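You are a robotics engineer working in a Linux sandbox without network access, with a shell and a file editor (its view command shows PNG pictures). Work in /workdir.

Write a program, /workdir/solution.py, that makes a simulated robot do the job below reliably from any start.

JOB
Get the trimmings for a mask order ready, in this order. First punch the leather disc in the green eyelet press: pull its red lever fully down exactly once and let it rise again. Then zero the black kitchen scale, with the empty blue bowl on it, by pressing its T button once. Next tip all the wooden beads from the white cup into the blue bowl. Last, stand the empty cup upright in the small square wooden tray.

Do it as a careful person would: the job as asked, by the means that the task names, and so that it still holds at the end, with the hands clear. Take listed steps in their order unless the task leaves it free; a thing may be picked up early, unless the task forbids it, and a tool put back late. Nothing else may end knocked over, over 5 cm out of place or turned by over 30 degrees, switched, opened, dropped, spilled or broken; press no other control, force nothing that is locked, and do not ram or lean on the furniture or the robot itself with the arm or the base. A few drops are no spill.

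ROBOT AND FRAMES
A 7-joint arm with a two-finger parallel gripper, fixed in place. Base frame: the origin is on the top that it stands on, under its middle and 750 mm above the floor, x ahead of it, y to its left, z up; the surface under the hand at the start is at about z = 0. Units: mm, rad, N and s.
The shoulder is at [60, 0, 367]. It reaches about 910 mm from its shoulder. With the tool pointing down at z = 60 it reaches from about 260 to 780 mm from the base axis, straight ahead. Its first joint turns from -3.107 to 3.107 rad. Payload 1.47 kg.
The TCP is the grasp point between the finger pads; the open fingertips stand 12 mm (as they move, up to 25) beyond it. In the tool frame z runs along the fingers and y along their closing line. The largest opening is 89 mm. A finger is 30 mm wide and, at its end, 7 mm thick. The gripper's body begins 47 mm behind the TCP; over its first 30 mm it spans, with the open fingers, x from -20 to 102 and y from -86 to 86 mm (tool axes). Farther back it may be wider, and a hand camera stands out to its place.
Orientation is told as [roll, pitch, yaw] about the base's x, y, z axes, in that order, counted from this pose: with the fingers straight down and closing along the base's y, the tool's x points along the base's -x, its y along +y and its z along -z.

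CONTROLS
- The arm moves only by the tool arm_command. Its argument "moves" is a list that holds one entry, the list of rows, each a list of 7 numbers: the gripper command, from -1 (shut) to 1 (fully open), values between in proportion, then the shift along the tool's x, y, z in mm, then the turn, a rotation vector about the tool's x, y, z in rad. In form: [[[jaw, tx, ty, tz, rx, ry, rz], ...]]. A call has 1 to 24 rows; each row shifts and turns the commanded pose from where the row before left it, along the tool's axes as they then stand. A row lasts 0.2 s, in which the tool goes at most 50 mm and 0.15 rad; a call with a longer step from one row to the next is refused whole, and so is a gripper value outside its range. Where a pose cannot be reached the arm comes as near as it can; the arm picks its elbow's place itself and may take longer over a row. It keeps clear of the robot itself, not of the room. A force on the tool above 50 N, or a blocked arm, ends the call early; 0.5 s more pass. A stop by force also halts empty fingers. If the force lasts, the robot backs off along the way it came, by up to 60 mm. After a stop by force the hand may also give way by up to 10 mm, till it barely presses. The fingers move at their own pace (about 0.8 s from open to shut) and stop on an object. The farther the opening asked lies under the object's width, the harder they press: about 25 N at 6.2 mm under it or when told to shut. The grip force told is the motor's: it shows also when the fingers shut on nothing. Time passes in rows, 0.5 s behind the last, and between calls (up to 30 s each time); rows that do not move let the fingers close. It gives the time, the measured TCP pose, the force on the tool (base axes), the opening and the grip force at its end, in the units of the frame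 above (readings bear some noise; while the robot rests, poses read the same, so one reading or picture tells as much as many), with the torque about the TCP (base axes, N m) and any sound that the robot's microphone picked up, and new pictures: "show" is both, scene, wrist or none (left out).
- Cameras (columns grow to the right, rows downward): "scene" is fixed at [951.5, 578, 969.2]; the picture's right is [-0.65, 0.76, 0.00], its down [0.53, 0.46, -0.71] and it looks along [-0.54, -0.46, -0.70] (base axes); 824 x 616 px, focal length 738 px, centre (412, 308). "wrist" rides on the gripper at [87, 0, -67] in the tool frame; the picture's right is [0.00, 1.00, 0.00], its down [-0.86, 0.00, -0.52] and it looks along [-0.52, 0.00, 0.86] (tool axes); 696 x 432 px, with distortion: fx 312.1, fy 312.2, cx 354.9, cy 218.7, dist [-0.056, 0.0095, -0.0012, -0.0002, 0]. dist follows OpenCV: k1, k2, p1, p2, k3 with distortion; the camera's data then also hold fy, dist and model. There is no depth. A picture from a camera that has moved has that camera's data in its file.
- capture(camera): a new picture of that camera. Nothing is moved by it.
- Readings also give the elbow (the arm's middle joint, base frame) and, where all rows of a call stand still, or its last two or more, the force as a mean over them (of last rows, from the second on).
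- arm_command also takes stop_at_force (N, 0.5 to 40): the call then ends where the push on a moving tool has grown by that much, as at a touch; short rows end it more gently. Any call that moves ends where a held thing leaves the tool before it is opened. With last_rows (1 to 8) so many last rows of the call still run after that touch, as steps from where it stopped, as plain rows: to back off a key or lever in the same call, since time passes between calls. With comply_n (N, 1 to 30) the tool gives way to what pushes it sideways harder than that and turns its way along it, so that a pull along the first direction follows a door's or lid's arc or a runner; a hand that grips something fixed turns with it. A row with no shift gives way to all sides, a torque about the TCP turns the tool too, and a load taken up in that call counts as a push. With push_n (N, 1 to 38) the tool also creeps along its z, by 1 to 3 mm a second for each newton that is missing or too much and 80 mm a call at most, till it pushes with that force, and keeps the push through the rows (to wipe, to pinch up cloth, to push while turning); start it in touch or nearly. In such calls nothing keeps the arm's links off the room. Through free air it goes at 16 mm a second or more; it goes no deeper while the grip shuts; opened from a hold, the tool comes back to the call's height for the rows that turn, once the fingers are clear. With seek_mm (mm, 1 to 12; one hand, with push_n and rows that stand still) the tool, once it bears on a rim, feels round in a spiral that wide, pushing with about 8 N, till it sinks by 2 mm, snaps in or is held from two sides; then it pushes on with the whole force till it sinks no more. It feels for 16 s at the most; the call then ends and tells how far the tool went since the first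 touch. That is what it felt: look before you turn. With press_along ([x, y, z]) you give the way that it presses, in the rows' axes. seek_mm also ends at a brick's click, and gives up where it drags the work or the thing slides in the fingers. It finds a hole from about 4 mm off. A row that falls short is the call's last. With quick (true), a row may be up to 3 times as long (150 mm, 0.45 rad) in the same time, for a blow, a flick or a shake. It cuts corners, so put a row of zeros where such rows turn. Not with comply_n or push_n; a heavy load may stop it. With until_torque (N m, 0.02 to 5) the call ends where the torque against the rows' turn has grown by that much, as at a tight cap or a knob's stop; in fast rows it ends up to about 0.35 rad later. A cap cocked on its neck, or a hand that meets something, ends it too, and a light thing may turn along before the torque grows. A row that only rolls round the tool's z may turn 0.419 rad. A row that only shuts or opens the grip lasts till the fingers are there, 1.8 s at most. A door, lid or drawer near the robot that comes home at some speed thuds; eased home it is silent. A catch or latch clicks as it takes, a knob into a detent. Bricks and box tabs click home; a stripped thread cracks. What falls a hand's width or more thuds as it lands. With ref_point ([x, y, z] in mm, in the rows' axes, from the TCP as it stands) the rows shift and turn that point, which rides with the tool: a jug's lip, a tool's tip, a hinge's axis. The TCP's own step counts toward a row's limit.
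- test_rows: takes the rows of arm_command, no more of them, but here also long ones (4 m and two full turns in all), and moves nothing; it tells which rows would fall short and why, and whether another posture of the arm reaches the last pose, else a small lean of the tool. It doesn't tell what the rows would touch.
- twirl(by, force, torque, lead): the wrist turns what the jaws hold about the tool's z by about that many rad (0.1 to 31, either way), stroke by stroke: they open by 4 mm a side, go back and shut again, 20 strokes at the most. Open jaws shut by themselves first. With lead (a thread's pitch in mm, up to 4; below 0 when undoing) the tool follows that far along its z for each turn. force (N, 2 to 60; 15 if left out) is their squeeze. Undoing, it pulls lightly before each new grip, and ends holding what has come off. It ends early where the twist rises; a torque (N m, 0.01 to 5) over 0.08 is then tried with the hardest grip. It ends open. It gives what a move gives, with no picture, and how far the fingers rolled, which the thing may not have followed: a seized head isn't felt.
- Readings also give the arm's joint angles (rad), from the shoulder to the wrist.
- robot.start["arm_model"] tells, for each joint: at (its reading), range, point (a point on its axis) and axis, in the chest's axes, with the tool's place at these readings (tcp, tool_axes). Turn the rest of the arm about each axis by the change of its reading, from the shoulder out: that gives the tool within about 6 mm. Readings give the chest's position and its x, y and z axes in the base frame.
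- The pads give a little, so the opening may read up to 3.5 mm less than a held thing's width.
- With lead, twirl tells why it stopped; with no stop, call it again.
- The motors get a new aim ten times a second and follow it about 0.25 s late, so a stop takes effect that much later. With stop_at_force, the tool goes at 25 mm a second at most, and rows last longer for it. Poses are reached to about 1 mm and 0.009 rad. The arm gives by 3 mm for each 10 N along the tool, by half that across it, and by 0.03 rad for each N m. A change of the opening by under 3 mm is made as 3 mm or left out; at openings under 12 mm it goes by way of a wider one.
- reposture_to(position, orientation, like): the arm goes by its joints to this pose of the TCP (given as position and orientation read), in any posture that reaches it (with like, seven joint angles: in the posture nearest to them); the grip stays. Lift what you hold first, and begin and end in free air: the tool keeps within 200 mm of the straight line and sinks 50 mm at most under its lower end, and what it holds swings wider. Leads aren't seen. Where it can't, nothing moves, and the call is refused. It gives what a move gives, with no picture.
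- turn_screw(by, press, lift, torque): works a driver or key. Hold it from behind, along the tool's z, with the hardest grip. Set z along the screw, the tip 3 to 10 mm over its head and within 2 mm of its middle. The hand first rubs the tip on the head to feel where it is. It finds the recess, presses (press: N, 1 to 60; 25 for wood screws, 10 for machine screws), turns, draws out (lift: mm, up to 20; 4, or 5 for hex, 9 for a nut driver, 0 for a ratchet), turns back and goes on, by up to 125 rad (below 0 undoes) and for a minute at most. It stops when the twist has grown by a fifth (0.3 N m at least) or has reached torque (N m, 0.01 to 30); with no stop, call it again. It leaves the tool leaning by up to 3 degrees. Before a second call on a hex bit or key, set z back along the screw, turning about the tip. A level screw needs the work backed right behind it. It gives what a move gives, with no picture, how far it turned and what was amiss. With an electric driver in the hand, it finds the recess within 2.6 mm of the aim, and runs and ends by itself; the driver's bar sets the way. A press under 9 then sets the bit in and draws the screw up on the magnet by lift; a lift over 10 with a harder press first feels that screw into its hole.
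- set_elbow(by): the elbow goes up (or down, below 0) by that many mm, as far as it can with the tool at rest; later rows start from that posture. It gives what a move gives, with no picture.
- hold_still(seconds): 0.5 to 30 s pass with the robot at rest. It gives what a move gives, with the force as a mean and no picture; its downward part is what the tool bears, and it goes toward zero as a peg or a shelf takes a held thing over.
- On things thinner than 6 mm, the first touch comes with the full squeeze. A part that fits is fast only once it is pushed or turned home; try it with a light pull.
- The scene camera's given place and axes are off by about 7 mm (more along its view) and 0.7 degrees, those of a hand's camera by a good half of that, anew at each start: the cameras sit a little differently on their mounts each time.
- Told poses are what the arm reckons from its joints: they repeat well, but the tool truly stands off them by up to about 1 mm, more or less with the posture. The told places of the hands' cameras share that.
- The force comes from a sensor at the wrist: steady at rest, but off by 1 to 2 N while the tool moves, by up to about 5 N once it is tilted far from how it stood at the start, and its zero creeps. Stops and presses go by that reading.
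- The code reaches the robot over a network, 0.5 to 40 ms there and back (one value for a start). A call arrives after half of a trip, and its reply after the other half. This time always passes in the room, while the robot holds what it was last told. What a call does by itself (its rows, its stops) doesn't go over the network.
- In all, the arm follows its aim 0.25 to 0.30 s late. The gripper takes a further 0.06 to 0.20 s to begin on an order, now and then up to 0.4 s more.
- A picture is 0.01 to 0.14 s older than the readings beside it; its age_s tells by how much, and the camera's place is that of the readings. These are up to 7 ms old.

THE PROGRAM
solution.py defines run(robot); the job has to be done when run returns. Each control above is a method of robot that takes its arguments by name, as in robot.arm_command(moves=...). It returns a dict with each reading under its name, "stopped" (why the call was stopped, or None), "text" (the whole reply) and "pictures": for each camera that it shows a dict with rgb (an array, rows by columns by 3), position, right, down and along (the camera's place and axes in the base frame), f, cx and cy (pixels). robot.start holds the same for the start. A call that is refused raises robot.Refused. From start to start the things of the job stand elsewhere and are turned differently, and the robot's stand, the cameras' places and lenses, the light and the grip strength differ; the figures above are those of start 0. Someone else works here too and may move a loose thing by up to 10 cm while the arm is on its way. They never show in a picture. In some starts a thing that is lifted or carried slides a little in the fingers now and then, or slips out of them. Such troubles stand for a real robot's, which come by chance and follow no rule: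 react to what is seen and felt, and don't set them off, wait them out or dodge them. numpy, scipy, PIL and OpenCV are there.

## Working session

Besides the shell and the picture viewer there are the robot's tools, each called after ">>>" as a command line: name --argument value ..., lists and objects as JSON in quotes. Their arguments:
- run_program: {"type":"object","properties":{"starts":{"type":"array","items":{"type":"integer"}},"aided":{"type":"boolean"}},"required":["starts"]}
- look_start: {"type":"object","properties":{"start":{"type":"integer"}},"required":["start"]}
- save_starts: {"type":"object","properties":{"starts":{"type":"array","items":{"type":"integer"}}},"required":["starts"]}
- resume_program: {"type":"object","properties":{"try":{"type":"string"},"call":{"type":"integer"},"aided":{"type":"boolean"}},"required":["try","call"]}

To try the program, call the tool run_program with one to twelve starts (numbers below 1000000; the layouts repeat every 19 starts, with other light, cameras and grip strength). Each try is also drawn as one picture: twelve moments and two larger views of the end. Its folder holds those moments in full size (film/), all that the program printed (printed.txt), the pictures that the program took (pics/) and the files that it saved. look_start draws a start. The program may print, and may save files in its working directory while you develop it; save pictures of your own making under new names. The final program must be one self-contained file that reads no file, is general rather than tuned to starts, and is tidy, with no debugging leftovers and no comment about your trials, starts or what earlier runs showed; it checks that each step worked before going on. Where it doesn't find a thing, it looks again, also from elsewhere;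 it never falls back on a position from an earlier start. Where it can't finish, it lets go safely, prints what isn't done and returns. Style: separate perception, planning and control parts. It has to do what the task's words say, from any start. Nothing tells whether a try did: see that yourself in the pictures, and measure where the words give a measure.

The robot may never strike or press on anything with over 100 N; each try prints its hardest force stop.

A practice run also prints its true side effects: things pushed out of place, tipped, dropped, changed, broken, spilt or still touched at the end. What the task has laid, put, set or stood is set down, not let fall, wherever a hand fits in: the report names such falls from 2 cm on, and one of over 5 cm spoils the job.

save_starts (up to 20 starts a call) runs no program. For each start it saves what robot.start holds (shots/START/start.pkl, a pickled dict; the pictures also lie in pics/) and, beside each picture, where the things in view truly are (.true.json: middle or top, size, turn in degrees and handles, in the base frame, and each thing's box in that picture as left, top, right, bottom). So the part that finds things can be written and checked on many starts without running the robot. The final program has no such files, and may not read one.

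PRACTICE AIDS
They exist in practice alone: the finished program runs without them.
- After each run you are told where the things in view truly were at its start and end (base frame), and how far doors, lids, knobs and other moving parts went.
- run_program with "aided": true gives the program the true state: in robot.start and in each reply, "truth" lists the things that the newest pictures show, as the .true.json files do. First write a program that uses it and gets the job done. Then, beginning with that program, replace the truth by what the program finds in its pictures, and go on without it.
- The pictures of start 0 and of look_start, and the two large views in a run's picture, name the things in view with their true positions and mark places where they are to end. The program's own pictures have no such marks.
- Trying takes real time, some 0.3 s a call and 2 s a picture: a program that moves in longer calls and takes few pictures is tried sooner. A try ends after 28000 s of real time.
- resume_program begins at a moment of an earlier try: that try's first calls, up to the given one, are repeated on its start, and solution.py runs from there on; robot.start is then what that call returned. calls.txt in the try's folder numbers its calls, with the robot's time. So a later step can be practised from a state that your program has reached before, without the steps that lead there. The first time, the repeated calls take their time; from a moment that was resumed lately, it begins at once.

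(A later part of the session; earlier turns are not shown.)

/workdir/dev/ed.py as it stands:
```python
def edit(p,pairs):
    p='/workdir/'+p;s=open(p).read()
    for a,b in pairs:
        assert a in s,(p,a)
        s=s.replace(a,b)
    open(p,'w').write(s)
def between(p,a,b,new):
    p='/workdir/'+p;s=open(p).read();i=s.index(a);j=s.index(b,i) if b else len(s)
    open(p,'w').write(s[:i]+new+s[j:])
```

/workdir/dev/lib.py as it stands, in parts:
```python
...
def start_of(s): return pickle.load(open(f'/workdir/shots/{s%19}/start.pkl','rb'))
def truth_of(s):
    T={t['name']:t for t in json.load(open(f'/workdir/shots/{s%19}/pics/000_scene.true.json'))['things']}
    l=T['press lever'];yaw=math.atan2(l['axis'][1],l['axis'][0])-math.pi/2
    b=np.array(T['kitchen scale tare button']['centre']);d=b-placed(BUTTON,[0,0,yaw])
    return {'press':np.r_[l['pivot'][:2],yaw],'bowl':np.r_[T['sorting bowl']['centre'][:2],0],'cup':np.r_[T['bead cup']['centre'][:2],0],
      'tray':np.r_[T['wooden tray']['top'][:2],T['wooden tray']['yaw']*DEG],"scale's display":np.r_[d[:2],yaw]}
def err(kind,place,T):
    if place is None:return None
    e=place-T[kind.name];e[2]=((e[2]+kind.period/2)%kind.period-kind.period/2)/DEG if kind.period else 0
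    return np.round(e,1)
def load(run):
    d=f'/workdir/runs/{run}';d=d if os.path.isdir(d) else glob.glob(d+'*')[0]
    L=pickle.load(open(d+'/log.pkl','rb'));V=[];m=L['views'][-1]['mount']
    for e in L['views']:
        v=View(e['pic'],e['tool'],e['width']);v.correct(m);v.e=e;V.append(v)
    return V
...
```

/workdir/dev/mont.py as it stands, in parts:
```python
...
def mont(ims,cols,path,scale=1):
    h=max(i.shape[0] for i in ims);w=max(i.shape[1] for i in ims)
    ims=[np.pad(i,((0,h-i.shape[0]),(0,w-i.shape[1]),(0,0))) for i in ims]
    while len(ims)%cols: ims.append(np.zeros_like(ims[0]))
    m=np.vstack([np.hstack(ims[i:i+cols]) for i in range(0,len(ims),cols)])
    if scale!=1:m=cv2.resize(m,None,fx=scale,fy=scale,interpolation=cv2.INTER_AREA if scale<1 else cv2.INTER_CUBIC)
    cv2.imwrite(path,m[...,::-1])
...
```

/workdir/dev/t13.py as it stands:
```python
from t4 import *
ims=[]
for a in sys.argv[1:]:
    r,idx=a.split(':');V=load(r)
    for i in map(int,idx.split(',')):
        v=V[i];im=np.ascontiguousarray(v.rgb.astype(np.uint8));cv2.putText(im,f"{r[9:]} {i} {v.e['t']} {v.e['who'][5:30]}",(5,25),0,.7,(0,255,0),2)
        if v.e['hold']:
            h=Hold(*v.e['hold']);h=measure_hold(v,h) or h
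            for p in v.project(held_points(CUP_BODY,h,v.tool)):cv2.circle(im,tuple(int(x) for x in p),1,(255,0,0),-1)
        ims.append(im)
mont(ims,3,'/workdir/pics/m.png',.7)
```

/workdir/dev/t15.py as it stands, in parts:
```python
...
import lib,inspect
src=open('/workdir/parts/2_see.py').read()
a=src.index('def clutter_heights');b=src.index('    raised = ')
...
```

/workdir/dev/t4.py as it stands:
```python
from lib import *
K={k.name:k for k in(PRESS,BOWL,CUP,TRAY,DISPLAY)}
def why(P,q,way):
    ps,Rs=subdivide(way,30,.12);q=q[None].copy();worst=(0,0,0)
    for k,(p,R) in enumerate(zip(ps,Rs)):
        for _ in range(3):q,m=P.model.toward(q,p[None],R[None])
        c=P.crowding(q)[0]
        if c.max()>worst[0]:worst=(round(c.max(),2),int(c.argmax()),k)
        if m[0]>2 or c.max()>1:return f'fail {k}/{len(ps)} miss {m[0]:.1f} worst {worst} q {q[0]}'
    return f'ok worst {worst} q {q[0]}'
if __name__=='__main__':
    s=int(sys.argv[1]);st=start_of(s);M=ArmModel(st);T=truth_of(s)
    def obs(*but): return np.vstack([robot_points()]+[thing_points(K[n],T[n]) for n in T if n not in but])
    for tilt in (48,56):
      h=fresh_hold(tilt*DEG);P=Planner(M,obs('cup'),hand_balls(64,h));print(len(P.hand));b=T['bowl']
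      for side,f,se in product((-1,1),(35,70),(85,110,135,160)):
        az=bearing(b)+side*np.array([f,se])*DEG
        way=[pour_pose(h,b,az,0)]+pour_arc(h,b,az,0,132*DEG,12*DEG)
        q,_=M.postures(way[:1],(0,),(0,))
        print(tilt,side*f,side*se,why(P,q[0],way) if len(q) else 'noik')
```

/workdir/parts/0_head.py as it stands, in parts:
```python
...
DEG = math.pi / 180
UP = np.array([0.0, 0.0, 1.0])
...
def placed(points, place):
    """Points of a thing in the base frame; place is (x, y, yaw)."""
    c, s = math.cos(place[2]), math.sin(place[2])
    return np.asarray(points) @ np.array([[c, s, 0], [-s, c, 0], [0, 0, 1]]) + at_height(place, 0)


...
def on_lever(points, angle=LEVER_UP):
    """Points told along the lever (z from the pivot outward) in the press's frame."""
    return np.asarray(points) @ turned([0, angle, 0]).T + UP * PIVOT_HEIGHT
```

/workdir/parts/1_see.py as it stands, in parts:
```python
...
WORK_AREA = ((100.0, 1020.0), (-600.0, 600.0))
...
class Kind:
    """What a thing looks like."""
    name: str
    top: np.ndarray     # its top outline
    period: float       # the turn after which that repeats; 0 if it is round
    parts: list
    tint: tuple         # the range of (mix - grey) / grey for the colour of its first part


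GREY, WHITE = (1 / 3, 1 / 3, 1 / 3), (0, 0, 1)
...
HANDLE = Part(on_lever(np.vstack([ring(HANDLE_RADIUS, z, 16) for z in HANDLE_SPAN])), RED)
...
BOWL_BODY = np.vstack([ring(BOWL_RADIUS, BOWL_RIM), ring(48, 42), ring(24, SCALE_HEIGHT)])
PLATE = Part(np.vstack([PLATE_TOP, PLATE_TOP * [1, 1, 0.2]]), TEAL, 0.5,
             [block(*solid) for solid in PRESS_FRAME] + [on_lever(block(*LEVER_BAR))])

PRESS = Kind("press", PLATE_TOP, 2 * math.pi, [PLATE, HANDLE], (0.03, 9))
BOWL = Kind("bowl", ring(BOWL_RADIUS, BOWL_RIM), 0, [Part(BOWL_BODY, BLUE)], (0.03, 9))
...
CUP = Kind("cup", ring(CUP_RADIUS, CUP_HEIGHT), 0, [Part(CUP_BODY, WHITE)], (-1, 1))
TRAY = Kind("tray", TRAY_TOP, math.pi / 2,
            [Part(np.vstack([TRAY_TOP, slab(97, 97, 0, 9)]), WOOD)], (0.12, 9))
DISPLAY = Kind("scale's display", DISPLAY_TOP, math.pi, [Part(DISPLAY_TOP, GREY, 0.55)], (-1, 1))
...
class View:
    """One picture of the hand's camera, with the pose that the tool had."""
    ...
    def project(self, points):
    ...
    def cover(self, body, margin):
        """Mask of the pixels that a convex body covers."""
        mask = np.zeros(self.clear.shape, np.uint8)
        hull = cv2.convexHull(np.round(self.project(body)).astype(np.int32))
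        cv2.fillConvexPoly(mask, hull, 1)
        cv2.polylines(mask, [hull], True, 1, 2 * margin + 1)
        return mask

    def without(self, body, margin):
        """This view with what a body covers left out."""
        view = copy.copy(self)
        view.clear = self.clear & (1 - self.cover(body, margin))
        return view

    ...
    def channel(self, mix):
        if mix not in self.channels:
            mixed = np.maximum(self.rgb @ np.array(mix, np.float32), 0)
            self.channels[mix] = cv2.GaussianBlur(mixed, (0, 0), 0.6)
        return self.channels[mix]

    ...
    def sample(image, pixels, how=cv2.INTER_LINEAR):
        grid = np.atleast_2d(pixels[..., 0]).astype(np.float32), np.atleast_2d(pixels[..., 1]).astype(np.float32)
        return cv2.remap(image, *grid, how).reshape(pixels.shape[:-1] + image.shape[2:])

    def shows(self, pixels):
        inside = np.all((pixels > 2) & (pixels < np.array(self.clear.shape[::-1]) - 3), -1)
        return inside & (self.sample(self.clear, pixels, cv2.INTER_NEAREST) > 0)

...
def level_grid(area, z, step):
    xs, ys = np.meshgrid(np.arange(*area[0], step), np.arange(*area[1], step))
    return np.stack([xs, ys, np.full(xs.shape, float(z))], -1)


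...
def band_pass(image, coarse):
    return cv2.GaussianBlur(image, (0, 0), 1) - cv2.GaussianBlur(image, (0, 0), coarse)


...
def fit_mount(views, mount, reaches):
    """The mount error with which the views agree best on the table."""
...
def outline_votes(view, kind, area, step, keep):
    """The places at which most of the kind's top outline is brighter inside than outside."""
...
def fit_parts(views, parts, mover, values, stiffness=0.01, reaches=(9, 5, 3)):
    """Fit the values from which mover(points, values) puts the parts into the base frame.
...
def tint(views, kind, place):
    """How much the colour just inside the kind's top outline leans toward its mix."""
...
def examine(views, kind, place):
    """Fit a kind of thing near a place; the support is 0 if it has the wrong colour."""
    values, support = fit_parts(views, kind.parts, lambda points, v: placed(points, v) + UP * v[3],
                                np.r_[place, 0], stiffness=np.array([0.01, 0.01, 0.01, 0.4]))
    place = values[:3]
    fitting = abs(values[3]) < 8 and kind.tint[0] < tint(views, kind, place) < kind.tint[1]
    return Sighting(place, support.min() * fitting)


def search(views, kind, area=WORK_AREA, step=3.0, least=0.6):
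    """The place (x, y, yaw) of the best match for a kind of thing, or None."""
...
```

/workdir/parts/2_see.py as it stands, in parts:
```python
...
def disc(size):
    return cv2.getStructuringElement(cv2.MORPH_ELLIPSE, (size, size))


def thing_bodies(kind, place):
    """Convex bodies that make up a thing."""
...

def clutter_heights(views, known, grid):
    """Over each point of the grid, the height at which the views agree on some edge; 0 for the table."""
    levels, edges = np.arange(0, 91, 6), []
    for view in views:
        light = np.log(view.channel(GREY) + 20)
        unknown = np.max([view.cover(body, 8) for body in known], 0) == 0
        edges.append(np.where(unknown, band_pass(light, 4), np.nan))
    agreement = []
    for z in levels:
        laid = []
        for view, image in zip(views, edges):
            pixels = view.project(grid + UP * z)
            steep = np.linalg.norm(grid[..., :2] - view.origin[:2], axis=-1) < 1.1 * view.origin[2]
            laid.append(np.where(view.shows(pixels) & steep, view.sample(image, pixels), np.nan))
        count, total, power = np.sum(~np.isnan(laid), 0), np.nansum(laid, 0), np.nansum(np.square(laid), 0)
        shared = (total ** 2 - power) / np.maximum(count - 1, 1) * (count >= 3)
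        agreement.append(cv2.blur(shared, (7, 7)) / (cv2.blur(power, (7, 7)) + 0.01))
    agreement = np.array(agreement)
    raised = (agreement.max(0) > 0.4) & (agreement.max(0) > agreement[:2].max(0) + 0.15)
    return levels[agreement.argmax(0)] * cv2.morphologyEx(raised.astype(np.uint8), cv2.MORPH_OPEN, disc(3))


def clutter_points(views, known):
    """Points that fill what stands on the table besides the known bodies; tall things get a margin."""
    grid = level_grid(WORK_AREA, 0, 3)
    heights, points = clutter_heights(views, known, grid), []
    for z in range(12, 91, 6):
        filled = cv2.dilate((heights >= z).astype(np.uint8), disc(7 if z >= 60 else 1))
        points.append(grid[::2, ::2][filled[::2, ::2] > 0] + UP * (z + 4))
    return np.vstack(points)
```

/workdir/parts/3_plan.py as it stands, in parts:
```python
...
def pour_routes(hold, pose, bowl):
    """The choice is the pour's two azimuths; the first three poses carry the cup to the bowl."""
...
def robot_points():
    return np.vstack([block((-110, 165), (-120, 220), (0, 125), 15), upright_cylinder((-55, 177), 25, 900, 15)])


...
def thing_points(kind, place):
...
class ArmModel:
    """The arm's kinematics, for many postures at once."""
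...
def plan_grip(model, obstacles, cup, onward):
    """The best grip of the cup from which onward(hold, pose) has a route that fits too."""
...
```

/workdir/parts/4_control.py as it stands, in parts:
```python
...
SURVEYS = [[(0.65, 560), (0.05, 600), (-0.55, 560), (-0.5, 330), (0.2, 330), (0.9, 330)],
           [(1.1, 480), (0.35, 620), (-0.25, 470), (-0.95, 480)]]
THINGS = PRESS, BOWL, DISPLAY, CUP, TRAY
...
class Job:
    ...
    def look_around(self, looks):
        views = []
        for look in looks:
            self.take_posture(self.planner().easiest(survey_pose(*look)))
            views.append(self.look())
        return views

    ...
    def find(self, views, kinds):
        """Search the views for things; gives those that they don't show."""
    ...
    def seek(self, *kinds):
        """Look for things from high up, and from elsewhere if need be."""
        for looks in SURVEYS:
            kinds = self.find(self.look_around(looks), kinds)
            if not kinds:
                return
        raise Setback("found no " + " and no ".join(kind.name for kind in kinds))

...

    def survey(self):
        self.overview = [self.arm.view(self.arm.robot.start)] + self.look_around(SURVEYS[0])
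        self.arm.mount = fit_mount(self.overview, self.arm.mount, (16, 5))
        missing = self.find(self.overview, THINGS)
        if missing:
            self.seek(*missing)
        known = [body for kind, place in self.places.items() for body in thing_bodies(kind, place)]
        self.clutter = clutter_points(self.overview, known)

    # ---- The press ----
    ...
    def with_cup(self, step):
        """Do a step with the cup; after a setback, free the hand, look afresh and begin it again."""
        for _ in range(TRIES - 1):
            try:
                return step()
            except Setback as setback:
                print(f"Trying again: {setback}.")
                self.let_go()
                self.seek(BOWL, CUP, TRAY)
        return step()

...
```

View /workdir/pics/m.png

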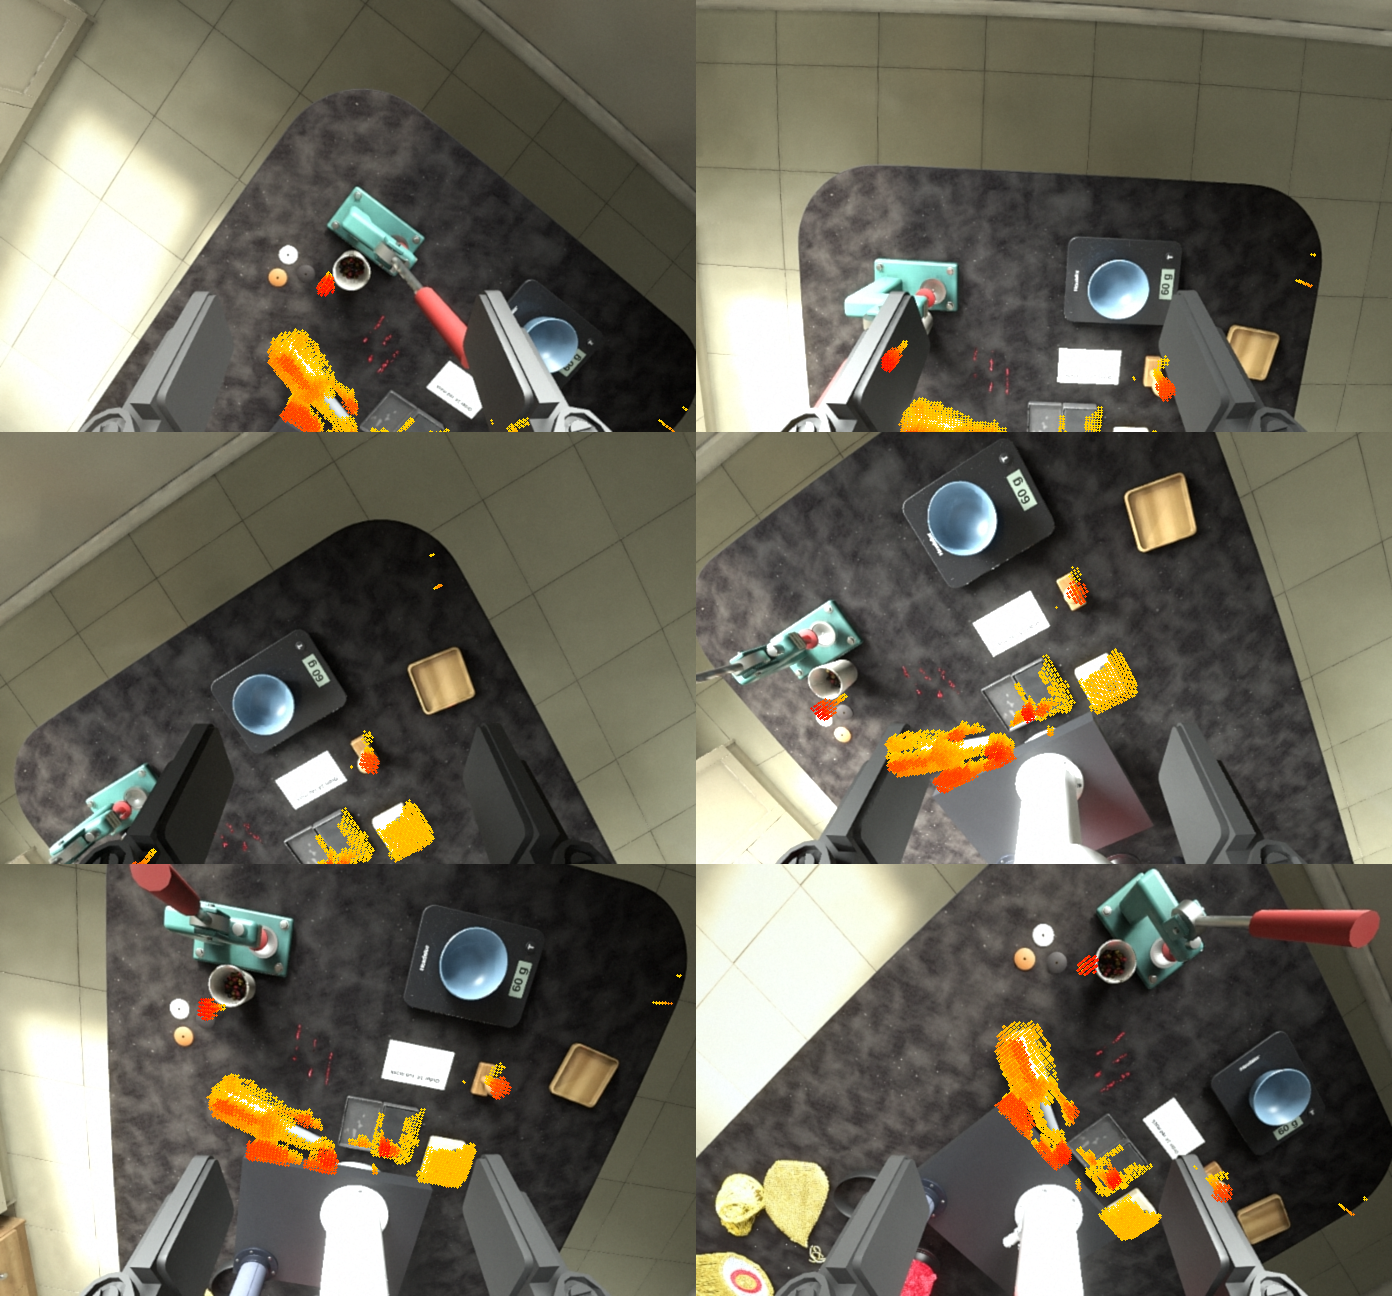

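```bash
cd /workdir; ls runs | awk -F_ '{print $1}' | uniq -c | tail -12; cat > dev/t40.py <<'E'
from t4 import *
def ch2(views, known, grid):
    levels, edges = np.arange(0, 91, 6), []
    for view in views:
        light = np.log(view.channel(GREY) + 20)
        unknown = np.max([view.cover(body, 8) for body in known], 0) == 0
        edges.append(np.where(unknown, band_pass(light, 4), np.nan))
    agreement = []
    for z in levels:
        laid = []
        for view, image in zip(views, edges):
            pixels = view.project(grid + UP * z)
            steep = np.linalg.norm(grid[..., :2] - view.origin[:2], axis=-1) < 1.1 * view.origin[2]
            laid.append(np.where(view.shows(pixels) & steep, view.sample(image, pixels), np.nan))
        count, total, power = np.sum(~np.isnan(laid), 0), np.nansum(laid, 0), np.nansum(np.square(laid), 0)
        shared = (total ** 2 - power) / np.maximum(count - 1, 1) * (count >= 3)
        agreement.append(cv2.blur(shared, (7, 7)) / (cv2.blur(power, (7, 7)) + 0.01))
    agreement = np.array(agreement)
    table, most, heights = agreement[:2].max(0), agreement.max(0), levels[agreement.argmax(0)]
    raised = (most > 0.4) & (most > table + 0.15)
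    tops=grid+UP*heights[...,None]
    through=[]
    for view in views:
        behind=view.origin+(tops-view.origin)*(view.origin[2]/(view.origin[2]-heights))[...,None]
        t=View.sample(table.astype(np.float32),(behind-grid[0,0])[...,:2]/3)
        through.append(t>most)
    n=np.sum(through,0)
    op=lambda m:heights*cv2.morphologyEx(m.astype(np.uint8), cv2.MORPH_OPEN, disc(3))
    return op(raised),op(raised&(n<1)),op(raised&(n<2))
if __name__=='__main__':
  ims=[]
  for run in sys.argv[1:]:
    V=load(run);pl=V[8].e['places'];known=[b for n,p in pl.items() for b in thing_bodies(K[n],p)]
    grid=level_grid(WORK_AREA,0,3);H=ch2(V[:7],known,grid)
    base=[]
    for v in V[:7]:
        px=v.project(grid);base.append(np.where((v.shows(px))[...,None],v.sample(v.rgb,px),np.nan))
    base=np.nan_to_num(np.nanmedian(base,0))
    for h in H:
        im=base.astype(np.uint8).copy();c=cv2.applyColorMap((h*2.8).astype(np.uint8),cv2.COLORMAP_JET)[...,::-1];im[h>=12]=c[h>=12]
        im=np.ascontiguousarray(im.transpose(1,0,2)[::-1,::-1][50:]);cv2.putText(im,run[4:],(5,20),0,.6,(0,255,0),2);ims.append(im)
  mont(ims,3,'/workdir/pics/m.png',1)
E
cd dev; python3 t40.py 023_start302 023_start298 023_start287 023_start296 023_start290 023_start292 2>&1 | grep -v Warn
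```

```text
     12 011
      1 012
      1 014
      1 015
     10 016
      1 017
      1 018
      1 019
     12 020
      1 021
      1 022
     10 023
```

View /workdir/pics/m.png

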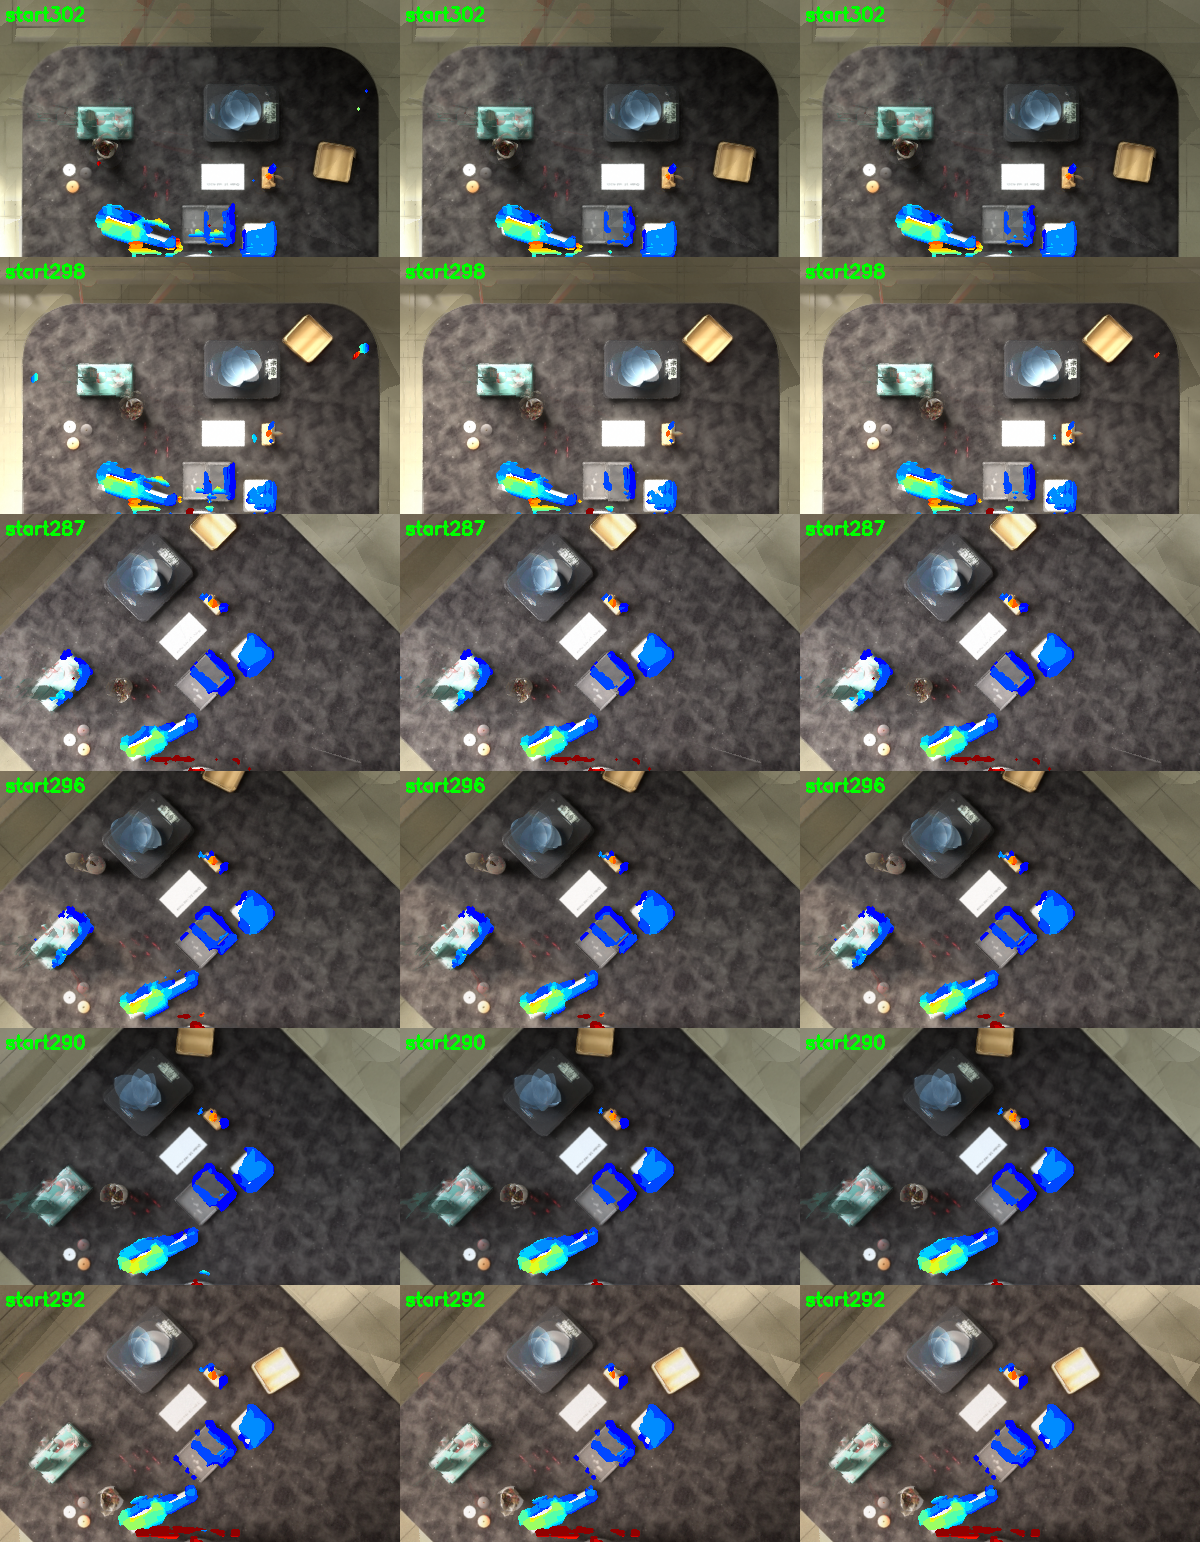

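```bash
cd /workdir; for s in 287 296; do grep -E "view|note|lever_up|SETBACK" runs/023_start$s/events.txt | head -24 | cut -c1-120; echo; done; cat > dev/t41.py <<'E'
from t4 import *
for run in sys.argv[1:]:
    V=load(run);s=int(run.split('start')[1]);T=truth_of(s)
    ov=V[:7]
    vals,sup=fit_parts(ov,PRESS.parts,lambda p,v:placed(p,v)+UP*v[3],np.r_[T['press'],0],stiffness=np.array([0.01,0.01,0.01,0.4]))
    print(run,vals-np.r_[T['press'],0],sup,tint(ov,PRESS,vals[:3]),search(ov,PRESS))
    for v in ov: print('   ',[np.round(p-T['press'],2) for p in outline_votes(v,PRESS,WORK_AREA,3.,4)][:2])
E
cd dev; python3 t41.py 023_start287 023_start296; python3 t13.py 023_start287:0,1,6 023_start296:0,1,6
```

```text
  view 0 survey
  view 1 look<look<look_around<survey
  view 2 look<look<look_around<survey
  view 3 look<look<look_around<survey
  view 4 look<look<look_around<survey
  view 5 look<look<look_around<survey
  view 6 look<look<look_around<survey
  note bowl [659.23 161.91   0.01]
  note scale's display [733.1   87.51   5.49]
  note cup [351.06 227.24   0.  ]
  note tray [827.37 -38.17   0.8 ]
  view 7 look<look<look_around<seek<survey
  view 8 look<look<look_around<seek<survey
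  view 9 look<look<look_around<seek<survey
  view 10 look<look<look_around<seek<survey
  view 11 look<look<look_around<seek<survey
  view 12 look<look<look_around<seek<survey
  note press [376.97 403.42   5.49]
  view 13 look<look<approach_lever<pull_lever
  lever_up True
  note press [376.34 402.83   5.48]
  view 14 look<look<pull_lever
  lever_up True
  view 15 look<look<sight_button<approach_button<zero_scale

  view 0 survey
  view 1 look<look<look_around<survey
  view 2 look<look<look_around<survey
  view 3 look<look<look_around<survey
  view 4 look<look<look_around<survey
  view 5 look<look<look_around<survey
  view 6 look<look<look_around<survey
  note bowl [658.52 161.66   0.02]
  note scale's display [732.44  86.73   5.49]
  note cup [585.57 308.27  -0.  ]
  note tray [869.01 -74.43   1.1 ]
  view 7 look<look<look_around<seek<survey
  view 8 look<look<look_around<seek<survey
  view 9 look<look<look_around<seek<survey
  view 10 look<look<look_around<seek<survey
  view 11 look<look<look_around<seek<survey
  view 12 look<look<look_around<seek<survey
  note press [375.81 403.75   5.49]
  view 13 look<look<approach_lever<pull_lever
  lever_up True
  note press [375.9  402.96   5.49]
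  view 14 look<look<pull_lever
  lever_up True
  view 15 look<look<sight_button<approach_button<zero_scale

023_start287 [ 2.88 -0.31  0.    9.77] [0.87 0.77] 0.14391346068896005 None
    [array([-17.  ,  20.  ,   3.09]), array([ 4.  , -1.  ,  6.34])]
    [array([ 4.  , -1.  ,  6.34]), array([-17.  ,  17.  ,   3.19])]
    [array([ 436.  , -436.  ,    6.34]), array([ 412.  , -415.  ,    3.19])]
    [array([ 433.  , -436.  ,    6.34]), array([ 412.  , -418.  ,    3.19])]
    [array([-20.  ,  20.  ,   3.19]), array([ 1.  , -1.  ,  6.23])]
    [array([ 4.  , -4.  ,  6.23]), array([-17.  ,  20.  ,   3.09])]
    [array([ 1.  , -1.  ,  6.23]), array([-17.  ,  20.  ,   3.09])]
023_start296 [2.7  0.31 0.01 9.34] [0.84 0.88] 0.20411927364677146 None
    [array([  -5.  , -427.  ,    6.23]), array([ -26.  , -406.  ,    3.09])]
    [array([ 4.  , -1.  ,  6.34]), array([-17.  ,  17.  ,   3.19])]
    [array([ 517.  , -442.  ,    1.94]), array([ 298.  , -310.  ,    6.34])]
    [array([ 304.  , -313.  ,    6.23]), array([  97.  , -505.  ,    1.62])]
    [array([ 1.  , -1.  ,  6.23]), array([-17.  ,  20.  ,   3.09])]
    [array([-17.  ,  20.  ,   3.09]), array([ 4.  , -4.  ,  6.23])]
    [array([ 1.  , -1.  ,  6.23]), array([-17.  ,  20.  ,   3.09])]
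```

View /workdir/pics/m.png

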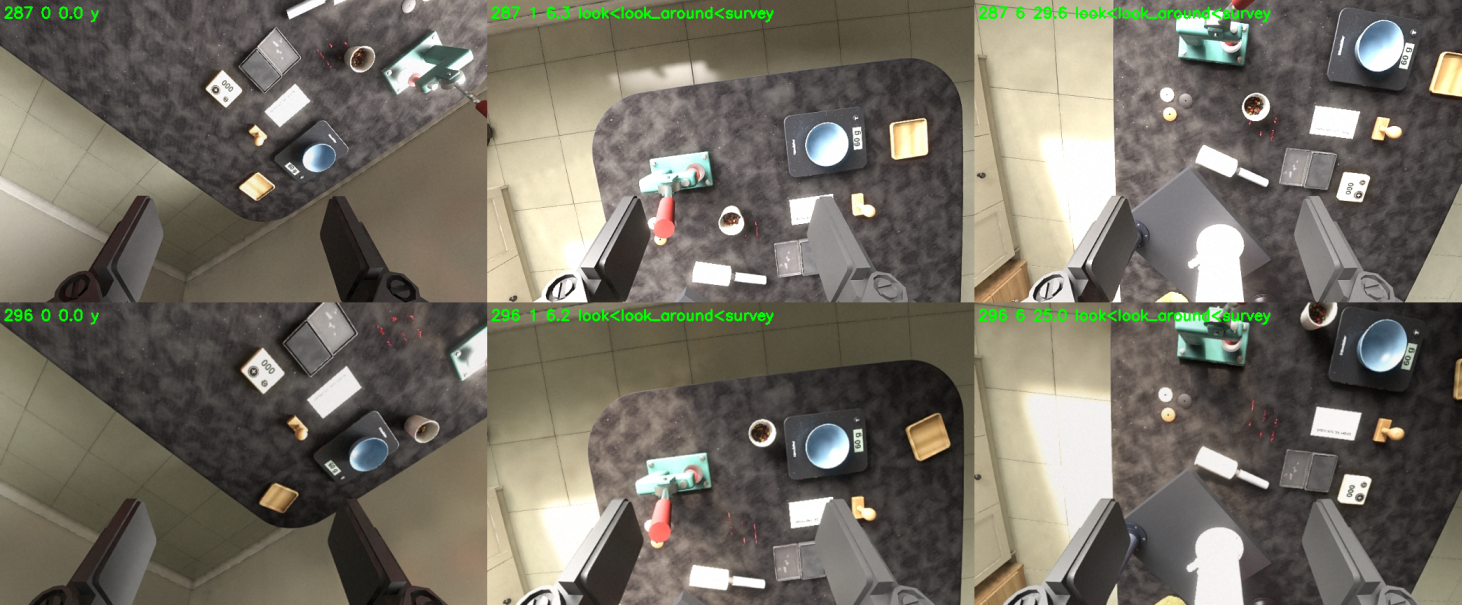

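```bash
cd /workdir; cat > dev/t42.py <<'E'
from t4 import *
for d in sorted(glob.glob('/workdir/runs/02[03]_start*')+glob.glob('/workdir/runs/016_start*')):
    run=os.path.basename(d);V=load(run);s=int(run.split('start')[1]);T=truth_of(s);ov=V[:7];o=[]
    for n,k in K.items():
        vs=[v.without(placed(BOWL_BODY,T['bowl']),4) for v in ov] if k is DISPLAY else ov
        vals,sup=fit_parts(vs,k.parts,lambda p,v:placed(p,v)+UP*v[3],np.r_[T[n],0],stiffness=np.array([0.01,0.01,0.01,0.4]))
        o.append(f"{n[:4]} z{vals[3]:5.1f} s{sup.min():.2f} t{tint(vs,k,vals[:3]):5.2f}")
    print(run,s%19,' | '.join(o))
E
cd dev; python3 t42.py
```

```text
016_start108 13 pres z  0.4 s0.90 t 0.31 | bowl z  0.9 s0.98 t 0.53 | cup z  1.6 s0.99 t-0.14 | tray z  1.2 s0.99 t 1.09 | scal z  0.7 s1.00 t-0.01
016_start109 14 pres z  0.3 s0.92 t 0.47 | bowl z  0.8 s0.97 t 0.86 | cup z  1.1 s1.00 t-0.04 | tray z  1.0 s0.97 t 0.81 | scal z  0.6 s1.00 t-0.01
016_start110 15 pres z  8.6 s0.83 t 0.26 | bowl z  1.1 s0.83 t 0.57 | cup z  1.6 s0.98 t-0.10 | tray z  0.7 s1.00 t 0.96 | scal z  0.4 s1.00 t-0.00
016_start111 16 pres z  4.5 s0.89 t 0.26 | bowl z  1.5 s0.87 t 0.80 | cup z  2.5 s0.99 t-0.05 | tray z -0.5 s1.00 t 0.91 | scal z -0.1 s1.00 t-0.00
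016_start112 17 pres z -0.2 s0.93 t 0.38 | bowl z  0.1 s0.97 t 0.63 | cup z  0.6 s0.99 t-0.09 | tray z  1.1 s1.00 t 0.95 | scal z  0.0 s1.00 t-0.01
016_start113 18 pres z 11.2 s0.81 t 0.27 | bowl z  0.9 s0.85 t 0.66 | cup z  2.8 s0.98 t-0.08 | tray z -0.2 s0.99 t 0.73 | scal z -0.4 s1.00 t-0.00
016_start114 0 pres z  0.7 s0.92 t 0.28 | bowl z  0.9 s0.89 t 0.53 | cup z  2.5 s0.98 t-0.10 | tray z  1.2 s0.93 t 0.99 | scal z  0.5 s1.00 t-0.00
016_start115 1 pres z -0.7 s0.85 t 0.29 | bowl z  0.2 s0.93 t 0.59 | cup z  1.8 s0.99 t-0.09 | tray z  0.6 s1.00 t 1.00 | scal z  0.4 s1.00 t-0.00
016_start120 6 pres z -0.4 s0.79 t 0.31 | bowl z -0.2 s0.86 t 0.70 | cup z  2.2 s0.89 t-0.09 | tray z -0.2 s1.00 t 0.88 | scal z -0.3 s1.00 t-0.00
016_start26 7 pres z  0.9 s0.84 t 0.18 | bowl z  0.7 s0.82 t 0.78 | cup z  1.4 s0.98 t-0.02 | tray z -0.1 s0.98 t 0.43 | scal z -0.2 s1.00 t-0.00
020_start120 6 pres z -0.2 s0.78 t 0.31 | bowl z -0.2 s0.86 t 0.69 | cup z  2.2 s0.90 t-0.09 | tray z -0.2 s1.00 t 0.88 | scal z -0.2 s1.00 t-0.00
020_start200 10 pres z  0.7 s0.84 t 0.34 | bowl z  1.2 s0.85 t 0.54 | cup z  2.2 s1.00 t-0.09 | tray z -0.0 s0.99 t 1.01 | scal z  0.5 s1.00 t-0.00
020_start201 11 pres z  0.2 s0.78 t 0.24 | bowl z  1.2 s0.88 t 0.48 | cup z  1.4 s0.96 t-0.11 | tray z  0.6 s0.92 t 1.06 | scal z  0.4 s1.00 t-0.00
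020_start202 12 pres z  1.3 s0.85 t 0.36 | bowl z  0.5 s0.97 t 0.71 | cup z  1.2 s0.96 t-0.09 | tray z  1.3 s0.97 t 0.72 | scal z -0.1 s1.00 t-0.00
020_start203 13 pres z  1.4 s0.91 t 0.33 | bowl z  1.5 s0.96 t 0.66 | cup z  1.4 s0.98 t-0.09 | tray z  0.5 s0.97 t 0.95 | scal z  1.0 s1.00 t-0.00
020_start204 14 pres z -0.1 s0.95 t 0.35 | bowl z  0.3 s0.97 t 0.67 | cup z  1.7 s0.99 t-0.09 | tray z  0.6 s1.00 t 0.74 | scal z  0.2 s1.00 t-0.00
020_start205 15 pres z  0.3 s0.83 t 0.38 | bowl z  0.9 s0.87 t 0.55 | cup z  2.0 s0.97 t-0.11 | tray z  0.2 s0.99 t 0.88 | scal z  0.3 s1.00 t-0.00
020_start206 16 pres z  0.4 s0.75 t 0.34 | bowl z -0.1 s0.88 t 0.71 | cup z  0.8 s0.99 t-0.06 | tray z -0.9 s1.00 t 0.77 | scal z -0.5 s1.00 t-0.00
020_start207 17 pres z  0.2 s0.88 t 0.43 | bowl z  0.8 s0.98 t 0.66 | cup z  2.3 s0.99 t-0.11 | tray z  1.8 s1.00 t 0.89 | scal z  0.4 s1.00 t-0.00
020_start208 18 pres z  1.0 s0.87 t 0.41 | bowl z  0.5 s0.85 t 0.71 | cup z  2.2 s0.99 t-0.04 | tray z -0.6 s1.00 t 0.78 | scal z  0.2 s1.00 t-0.00
020_start209 0 pres z -0.2 s0.87 t 0.24 | bowl z  0.5 s0.83 t 0.67 | cup z  0.9 s0.94 t-0.07 | tray z  0.1 s0.99 t 0.88 | scal z  0.1 s0.99 t-0.00
020_start210 1 pres z -0.1 s0.90 t 0.43 | bowl z -0.1 s0.97 t 0.81 | cup z  2.0 s0.99 t-0.05 | tray z  0.1 s0.97 t 0.84 | scal z  0.2 s1.00 t-0.01
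023_start287 2 pres z  9.8 s0.77 t 0.14 | bowl z  0.8 s0.83 t 0.65 | cup z  1.3 s0.94 t-0.08 | tray z  0.6 s1.00 t 0.86 | scal z  0.2 s1.00 t-0.00
023_start288 3 pres z  1.6 s0.96 t 0.34 | bowl z  0.7 s0.98 t 0.61 | cup z  2.1 s0.99 t-0.11 | tray z  1.3 s0.97 t 0.92 | scal z  0.4 s0.98 t-0.00
023_start289 4 pres z  0.1 s0.74 t 0.33 | bowl z -0.1 s0.83 t 0.69 | cup z  0.5 s0.99 t-0.07 | tray z  0.0 s1.00 t 0.88 | scal z -0.2 s1.00 t-0.00
023_start290 5 pres z  0.5 s0.89 t 0.39 | bowl z -0.1 s0.96 t 0.70 | cup z  1.9 s0.98 t-0.05 | tray z -0.0 s0.95 t 0.93 | scal z  0.1 s1.00 t-0.01
023_start292 7 pres z  1.4 s0.84 t 0.09 | bowl z  0.5 s0.86 t 0.44 | cup z  2.3 s0.99 t-0.08 | tray z -0.3 s0.99 t 0.73 | scal z  0.1 s1.00 t-0.00
023_start293 8 pres z -0.1 s0.91 t 0.31 | bowl z -0.2 s0.90 t 0.53 | cup z  0.9 s1.00 t-0.11 | tray z -0.2 s0.97 t 1.08 | scal z  0.0 s1.00 t-0.01
023_start294 9 pres z  1.1 s0.89 t 0.36 | bowl z  0.9 s0.89 t 0.74 | cup z  1.8 s0.96 t-0.05 | tray z -0.3 s1.00 t 0.89 | scal z  0.1 s1.00 t-0.00
023_start296 11 pres z  9.3 s0.84 t 0.20 | bowl z  0.4 s0.83 t 0.66 | cup z  0.7 s0.97 t-0.11 | tray z  0.4 s0.95 t 1.09 | scal z -0.3 s1.00 t-0.00
023_start298 13 pres z  1.4 s0.75 t 0.29 | bowl z  1.5 s0.95 t 0.58 | cup z  1.5 s0.95 t-0.10 | tray z  1.3 s0.87 t 1.01 | scal z  2.8 s0.98 t-0.00
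023_start302 17 pres z -0.9 s0.88 t 0.46 | bowl z  0.2 s0.95 t 0.67 | cup z  2.0 s0.92 t-0.10 | tray z  1.4 s1.00 t 0.95 | scal z  0.5 s1.00 t-0.01
```

```bash
cd /workdir; cat > dev/t43.py <<'E'
from t4 import *
R=[]
for d in sorted(glob.glob('/workdir/runs/02[03]_start*')+glob.glob('/workdir/runs/016_start*')):
    run=os.path.basename(d);V=load(run);s=int(run.split('start')[1]);T=truth_of(s);o=[]
    near=[v for v in V if 'approach_lever<' in v.e['who'] and 'seek' not in v.e['who']][:1];r=[]
    for vs in (V[:7],V[:7]+near):
      for st in (0.4,1.5,5):
        vals,sup=fit_parts(vs,PRESS.parts,lambda p,v:placed(p,v)+UP*v[3],np.r_[T['press']+[2,-2,.03],0],stiffness=np.array([0.01,0.01,0.01,st]))
        h=on_lever(UP*187);e=placed(h,vals[:3])-placed(h,T['press'])
        o.append(f"e{np.hypot(*e[:2]):4.1f} z{vals[3]:5.1f} s{sup.min():.2f}");r.append((np.hypot(*e[:2]),sup.min()))
    R.append(r)
    if max(x[0] for x in r)>1.8:print(run,' | '.join(o))
R=np.array(R);print(R[...,0].mean(0),R[...,0].max(0),R[...,1].min(0))
E
cd dev; python3 t43.py
```

```text
020_start207 e 1.4 z  0.2 s0.88 | e 1.4 z  0.1 s0.88 | e 1.4 z  0.1 s0.90 | e 1.9 z  0.5 s0.89 | e 1.9 z  0.5 s0.89 | e 1.9 z  0.3 s0.88
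020_start210 e 1.7 z -0.0 s0.90 | e 1.7 z -0.1 s0.90 | e 1.7 z -0.0 s0.90 | e 1.9 z -0.1 s0.90 | e 1.9 z -0.1 s0.91 | e 1.9 z -0.0 s0.90
023_start287 e 3.0 z  9.9 s0.78 | e 2.8 z  9.6 s0.74 | e 2.8 z  9.5 s0.74 | e 1.1 z  0.9 s0.79 | e 1.0 z  0.5 s0.78 | e 0.8 z  0.1 s0.77
023_start296 e 3.1 z  9.3 s0.85 | e 3.1 z  9.3 s0.86 | e 3.1 z  9.4 s0.86 | e 0.7 z  1.2 s0.84 | e 0.6 z  0.8 s0.82 | e 0.6 z  0.8 s0.82
023_start298 e 1.7 z  1.5 s0.75 | e 1.7 z  1.4 s0.76 | e 1.7 z  1.4 s0.75 | e 1.9 z  1.7 s0.68 | e 1.9 z  1.6 s0.67 | e 1.9 z  1.7 s0.68
[1.05 1.05 1.05 0.95 0.94 0.93] [3.07 3.08 3.13 1.93 1.94 1.95] [0.74 0.74 0.74 0.68 0.67 0.68]
```

```bash
cd /workdir/dev; cat > e1.py <<'E'
from ed import *
edit('/workdir/parts/1_see.py',[
('''    tint: tuple         # the range of (mix - grey) / grey for the colour of its first part
''','''    tint: tuple         # the range of (mix - grey) / grey for the colour of its first part
    leeway: float = 8   # how far its height may seem off
'''),
('''[PLATE, HANDLE], (0.03, 9))''','''[PLATE, HANDLE], (0, 9), leeway=15)'''),
('''    fitting = abs(values[3]) < 8 and''','''    fitting = abs(values[3]) < kind.leeway and'''),
('''the support is 0 if it has the wrong colour."""''','''the support is 0 if it has the wrong height or colour."""'''),
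])
between('/workdir/parts/2_see.py','def clutter_heights','def clutter_points','''def edge_agreement(views, known, grid, levels):
    """For each level over each point of the grid, how well the views agree on some edge there."""
    edges, agreement = [], []
    for view in views:
        light = np.log(view.channel(GREY) + 20)
        unknown = np.max([view.cover(body, 8) for body in known], 0) == 0
        edges.append(np.where(unknown, band_pass(light, 4), np.nan))
    for z in levels:
        laid = []
        for view, image in zip(views, edges):
            pixels = view.project(grid + UP * z)
            steep = np.linalg.norm(grid[..., :2] - view.origin[:2], axis=-1) < 1.1 * view.origin[2]
            laid.append(np.where(view.shows(pixels) & steep, view.sample(image, pixels), np.nan))
        count, total, power = np.sum(~np.isnan(laid), 0), np.nansum(laid, 0), np.nansum(np.square(laid), 0)
        shared = (total ** 2 - power) / np.maximum(count - 1, 1) * (count >= 3)
        agreement.append(cv2.blur(shared, (7, 7)) / (cv2.blur(power, (7, 7)) + 0.01))
    return np.array(agreement, np.float32)


def clutter_heights(views, known, grid, step):
    """Over each point of the grid, the height of what stands there; 0 where the views see through to the table."""
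    levels = np.arange(0, 91, 6)
    agreement = edge_agreement(views, known, grid, levels)
    table, most, heights = agreement[:2].max(0), agreement.max(0), levels[agreement.argmax(0)]
    raised = most > np.maximum(table + 0.15, 0.4)
    for view in views:
        behind = view.origin + (grid - view.origin) * (view.origin[2] / (view.origin[2] - heights))[..., None]
        raised &= view.sample(table, (behind - grid[0, 0])[..., :2] / step) <= most
    return heights * cv2.morphologyEx(raised.astype(np.uint8), cv2.MORPH_OPEN, disc(3))


''')
edit('/workdir/parts/2_see.py',[('''    grid = level_grid(WORK_AREA, 0, 3)
    heights, points = clutter_heights(views, known, grid), []''','''    step = 3
    grid = level_grid(WORK_AREA, 0, step)
    heights, points = clutter_heights(views, known, grid, step), []''')])
edit('/workdir/parts/4_control.py',[
('''    def survey(self):
        self.overview = [self.arm.view(self.arm.robot.start)] + self.look_around(SURVEYS[0])
        self.arm.mount = fit_mount(self.overview, self.arm.mount, (16, 5))
        missing = self.find(self.overview, THINGS)
        if missing:
            self.seek(*missing)
        known = [body for kind, place in self.places.items() for body in thing_bodies(kind, place)]
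        self.clutter = clutter_points(self.overview, known)
''','''    def take_stock(self, views, kinds):
        """Find things, and map whatever else stands on the table."""
        missing = self.find(views, kinds)
        if missing:
            self.seek(*missing)
        known = [body for kind, place in self.places.items() for body in thing_bodies(kind, place)]
        self.clutter = clutter_points(views, known)

    def survey(self):
        self.overview = [self.arm.view(self.arm.robot.start)] + self.look_around(SURVEYS[0])
        self.arm.mount = fit_mount(self.overview, self.arm.mount, (16, 5))
        self.take_stock(self.overview, THINGS)
'''),
('''                self.seek(BOWL, CUP, TRAY)
        return step()''','''                self.take_stock(self.look_around(SURVEYS[0] + SURVEYS[1]), (BOWL, CUP, TRAY))
        return step()'''),
])
E
cat ed.py; python3 e1.py; sed -n '/def edge_agreement/,$p' ../parts/2_see.py | tail -15
cat > t44.py <<'E'
from t4 import *
ims=[]
for d in sorted(glob.glob('/workdir/runs/02[03]_start*')+glob.glob('/workdir/runs/016_start*'))[int(sys.argv[1])::2]:
    run=os.path.basename(d);V=load(run);s=int(run.split('start')[1]);ov=V[:7]
    pl=[v.e['places'] for v in V if 'approach_lever' in v.e['who']][0];known=[b for n,p in pl.items() for b in thing_bodies(K[n],p)]
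    grid=level_grid(WORK_AREA,0,3);h=clutter_heights(ov,known,grid,3);cl=clutter_points(ov,known)
    obs=np.vstack([robot_points(),cl]+[thing_points(K[n],pl[n]) for n in pl if n!='cup'])
    g=plan_grip(ArmModel(start_of(s)),obs,pl['cup'],lambda h,p:pour_routes(h,p,pl['bowl']))
    print(run,s%19,err(PRESS,search(ov,PRESS),truth_of(s)),g and (round(g.cost,2),np.array(g.choice)/DEG),flush=True)
    base=[]
    for v in ov:
        px=v.project(grid);base.append(np.where((v.shows(px))[...,None],v.sample(v.rgb,px),np.nan))
    im=np.nan_to_num(np.nanmedian(base,0)).astype(np.uint8).copy();c=cv2.applyColorMap((h*2.8).astype(np.uint8),cv2.COLORMAP_JET)[...,::-1];im[h>=12]=c[h>=12]
    im=np.ascontiguousarray(im.transpose(1,0,2)[::-1,::-1][50:]);cv2.putText(im,run[4:],(5,20),0,.6,(0,255,0),2);ims.append(im)
mont(ims,4,f'/workdir/pics/m{sys.argv[1]}.png',.85)
E
(OMP_NUM_THREADS=1 python3 -W ignore t44.py 0 > o0 &  OMP_NUM_THREADS=1 python3 -W ignore t44.py 1 > o1; wait); cat o0 o1
```

```text
def edit(p,pairs):
    p='/workdir/'+p;s=open(p).read()
    for a,b in pairs:
        assert a in s,(p,a)
        s=s.replace(a,b)
    open(p,'w').write(s)
def between(p,a,b,new):
    p='/workdir/'+p;s=open(p).read();i=s.index(a);j=s.index(b,i) if b else len(s)
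    open(p,'w').write(s[:i]+new+s[j:])Traceback (most recent call last):
  File "/workdir/dev/e1.py", line 2, in <module>
    edit('/workdir/parts/1_see.py',[
    ~~~~^^^^^^^^^^^^^^^^^^^^^^^^^^^^
    ('''    tint: tuple         # the range of (mix - grey) / grey for the colour of its first part
    ^^^^^^^^^^^^^^^^^^^^^^^^^^^^^^^^^^^^^^^^^^^^^^^^^^^^^^^^^^^^^^^^^^^^^^^^^^^^^^^^^^^^^^^^^^^^^^^
    ...<5 lines>...
    ('''the support is 0 if it has the wrong colour."""''','''the support is 0 if it has the wrong height or colour."""'''),
    ^^^^^^^^^^^^^^^^^^^^^^^^^^^^^^^^^^^^^^^^^^^^^^^^^^^^^^^^^^^^^^^^^^^^^^^^^^^^^^^^^^^^^^^^^^^^^^^^^^^^^^^^^^^^^^^^^^^^^^^^
    ])
    ^^
  File "/workdir/dev/ed.py", line 2, in edit
    p='/workdir/'+p;s=open(p).read()
                      ~~~~^^^
FileNotFoundError: [Errno 2] No such file or directory: '/workdir//workdir/parts/1_see.py'
Traceback (most recent call last):
  File "/workdir/dev/t44.py", line 6, in <module>
    grid=level_grid(WORK_AREA,0,3);h=clutter_heights(ov,known,grid,3);cl=clutter_points(ov,known)
                                     ~~~~~~~~~~~~~~~^^^^^^^^^^^^^^^^^
TypeError: clutter_heights() takes 3 positional arguments but 4 were given
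Traceback (most recent call last):
  File "/workdir/dev/t44.py", line 6, in <module>
    grid=level_grid(WORK_AREA,0,3);h=clutter_heights(ov,known,grid,3);cl=clutter_points(ov,known)
                                     ~~~~~~~~~~~~~~~^^^^^^^^^^^^^^^^^
TypeError: clutter_heights() takes 3 positional arguments but 4 were given
```

View /workdir/pics/m0.png

```text
The path /workdir/pics/m0.png does not exist. Please provide a valid path.
```

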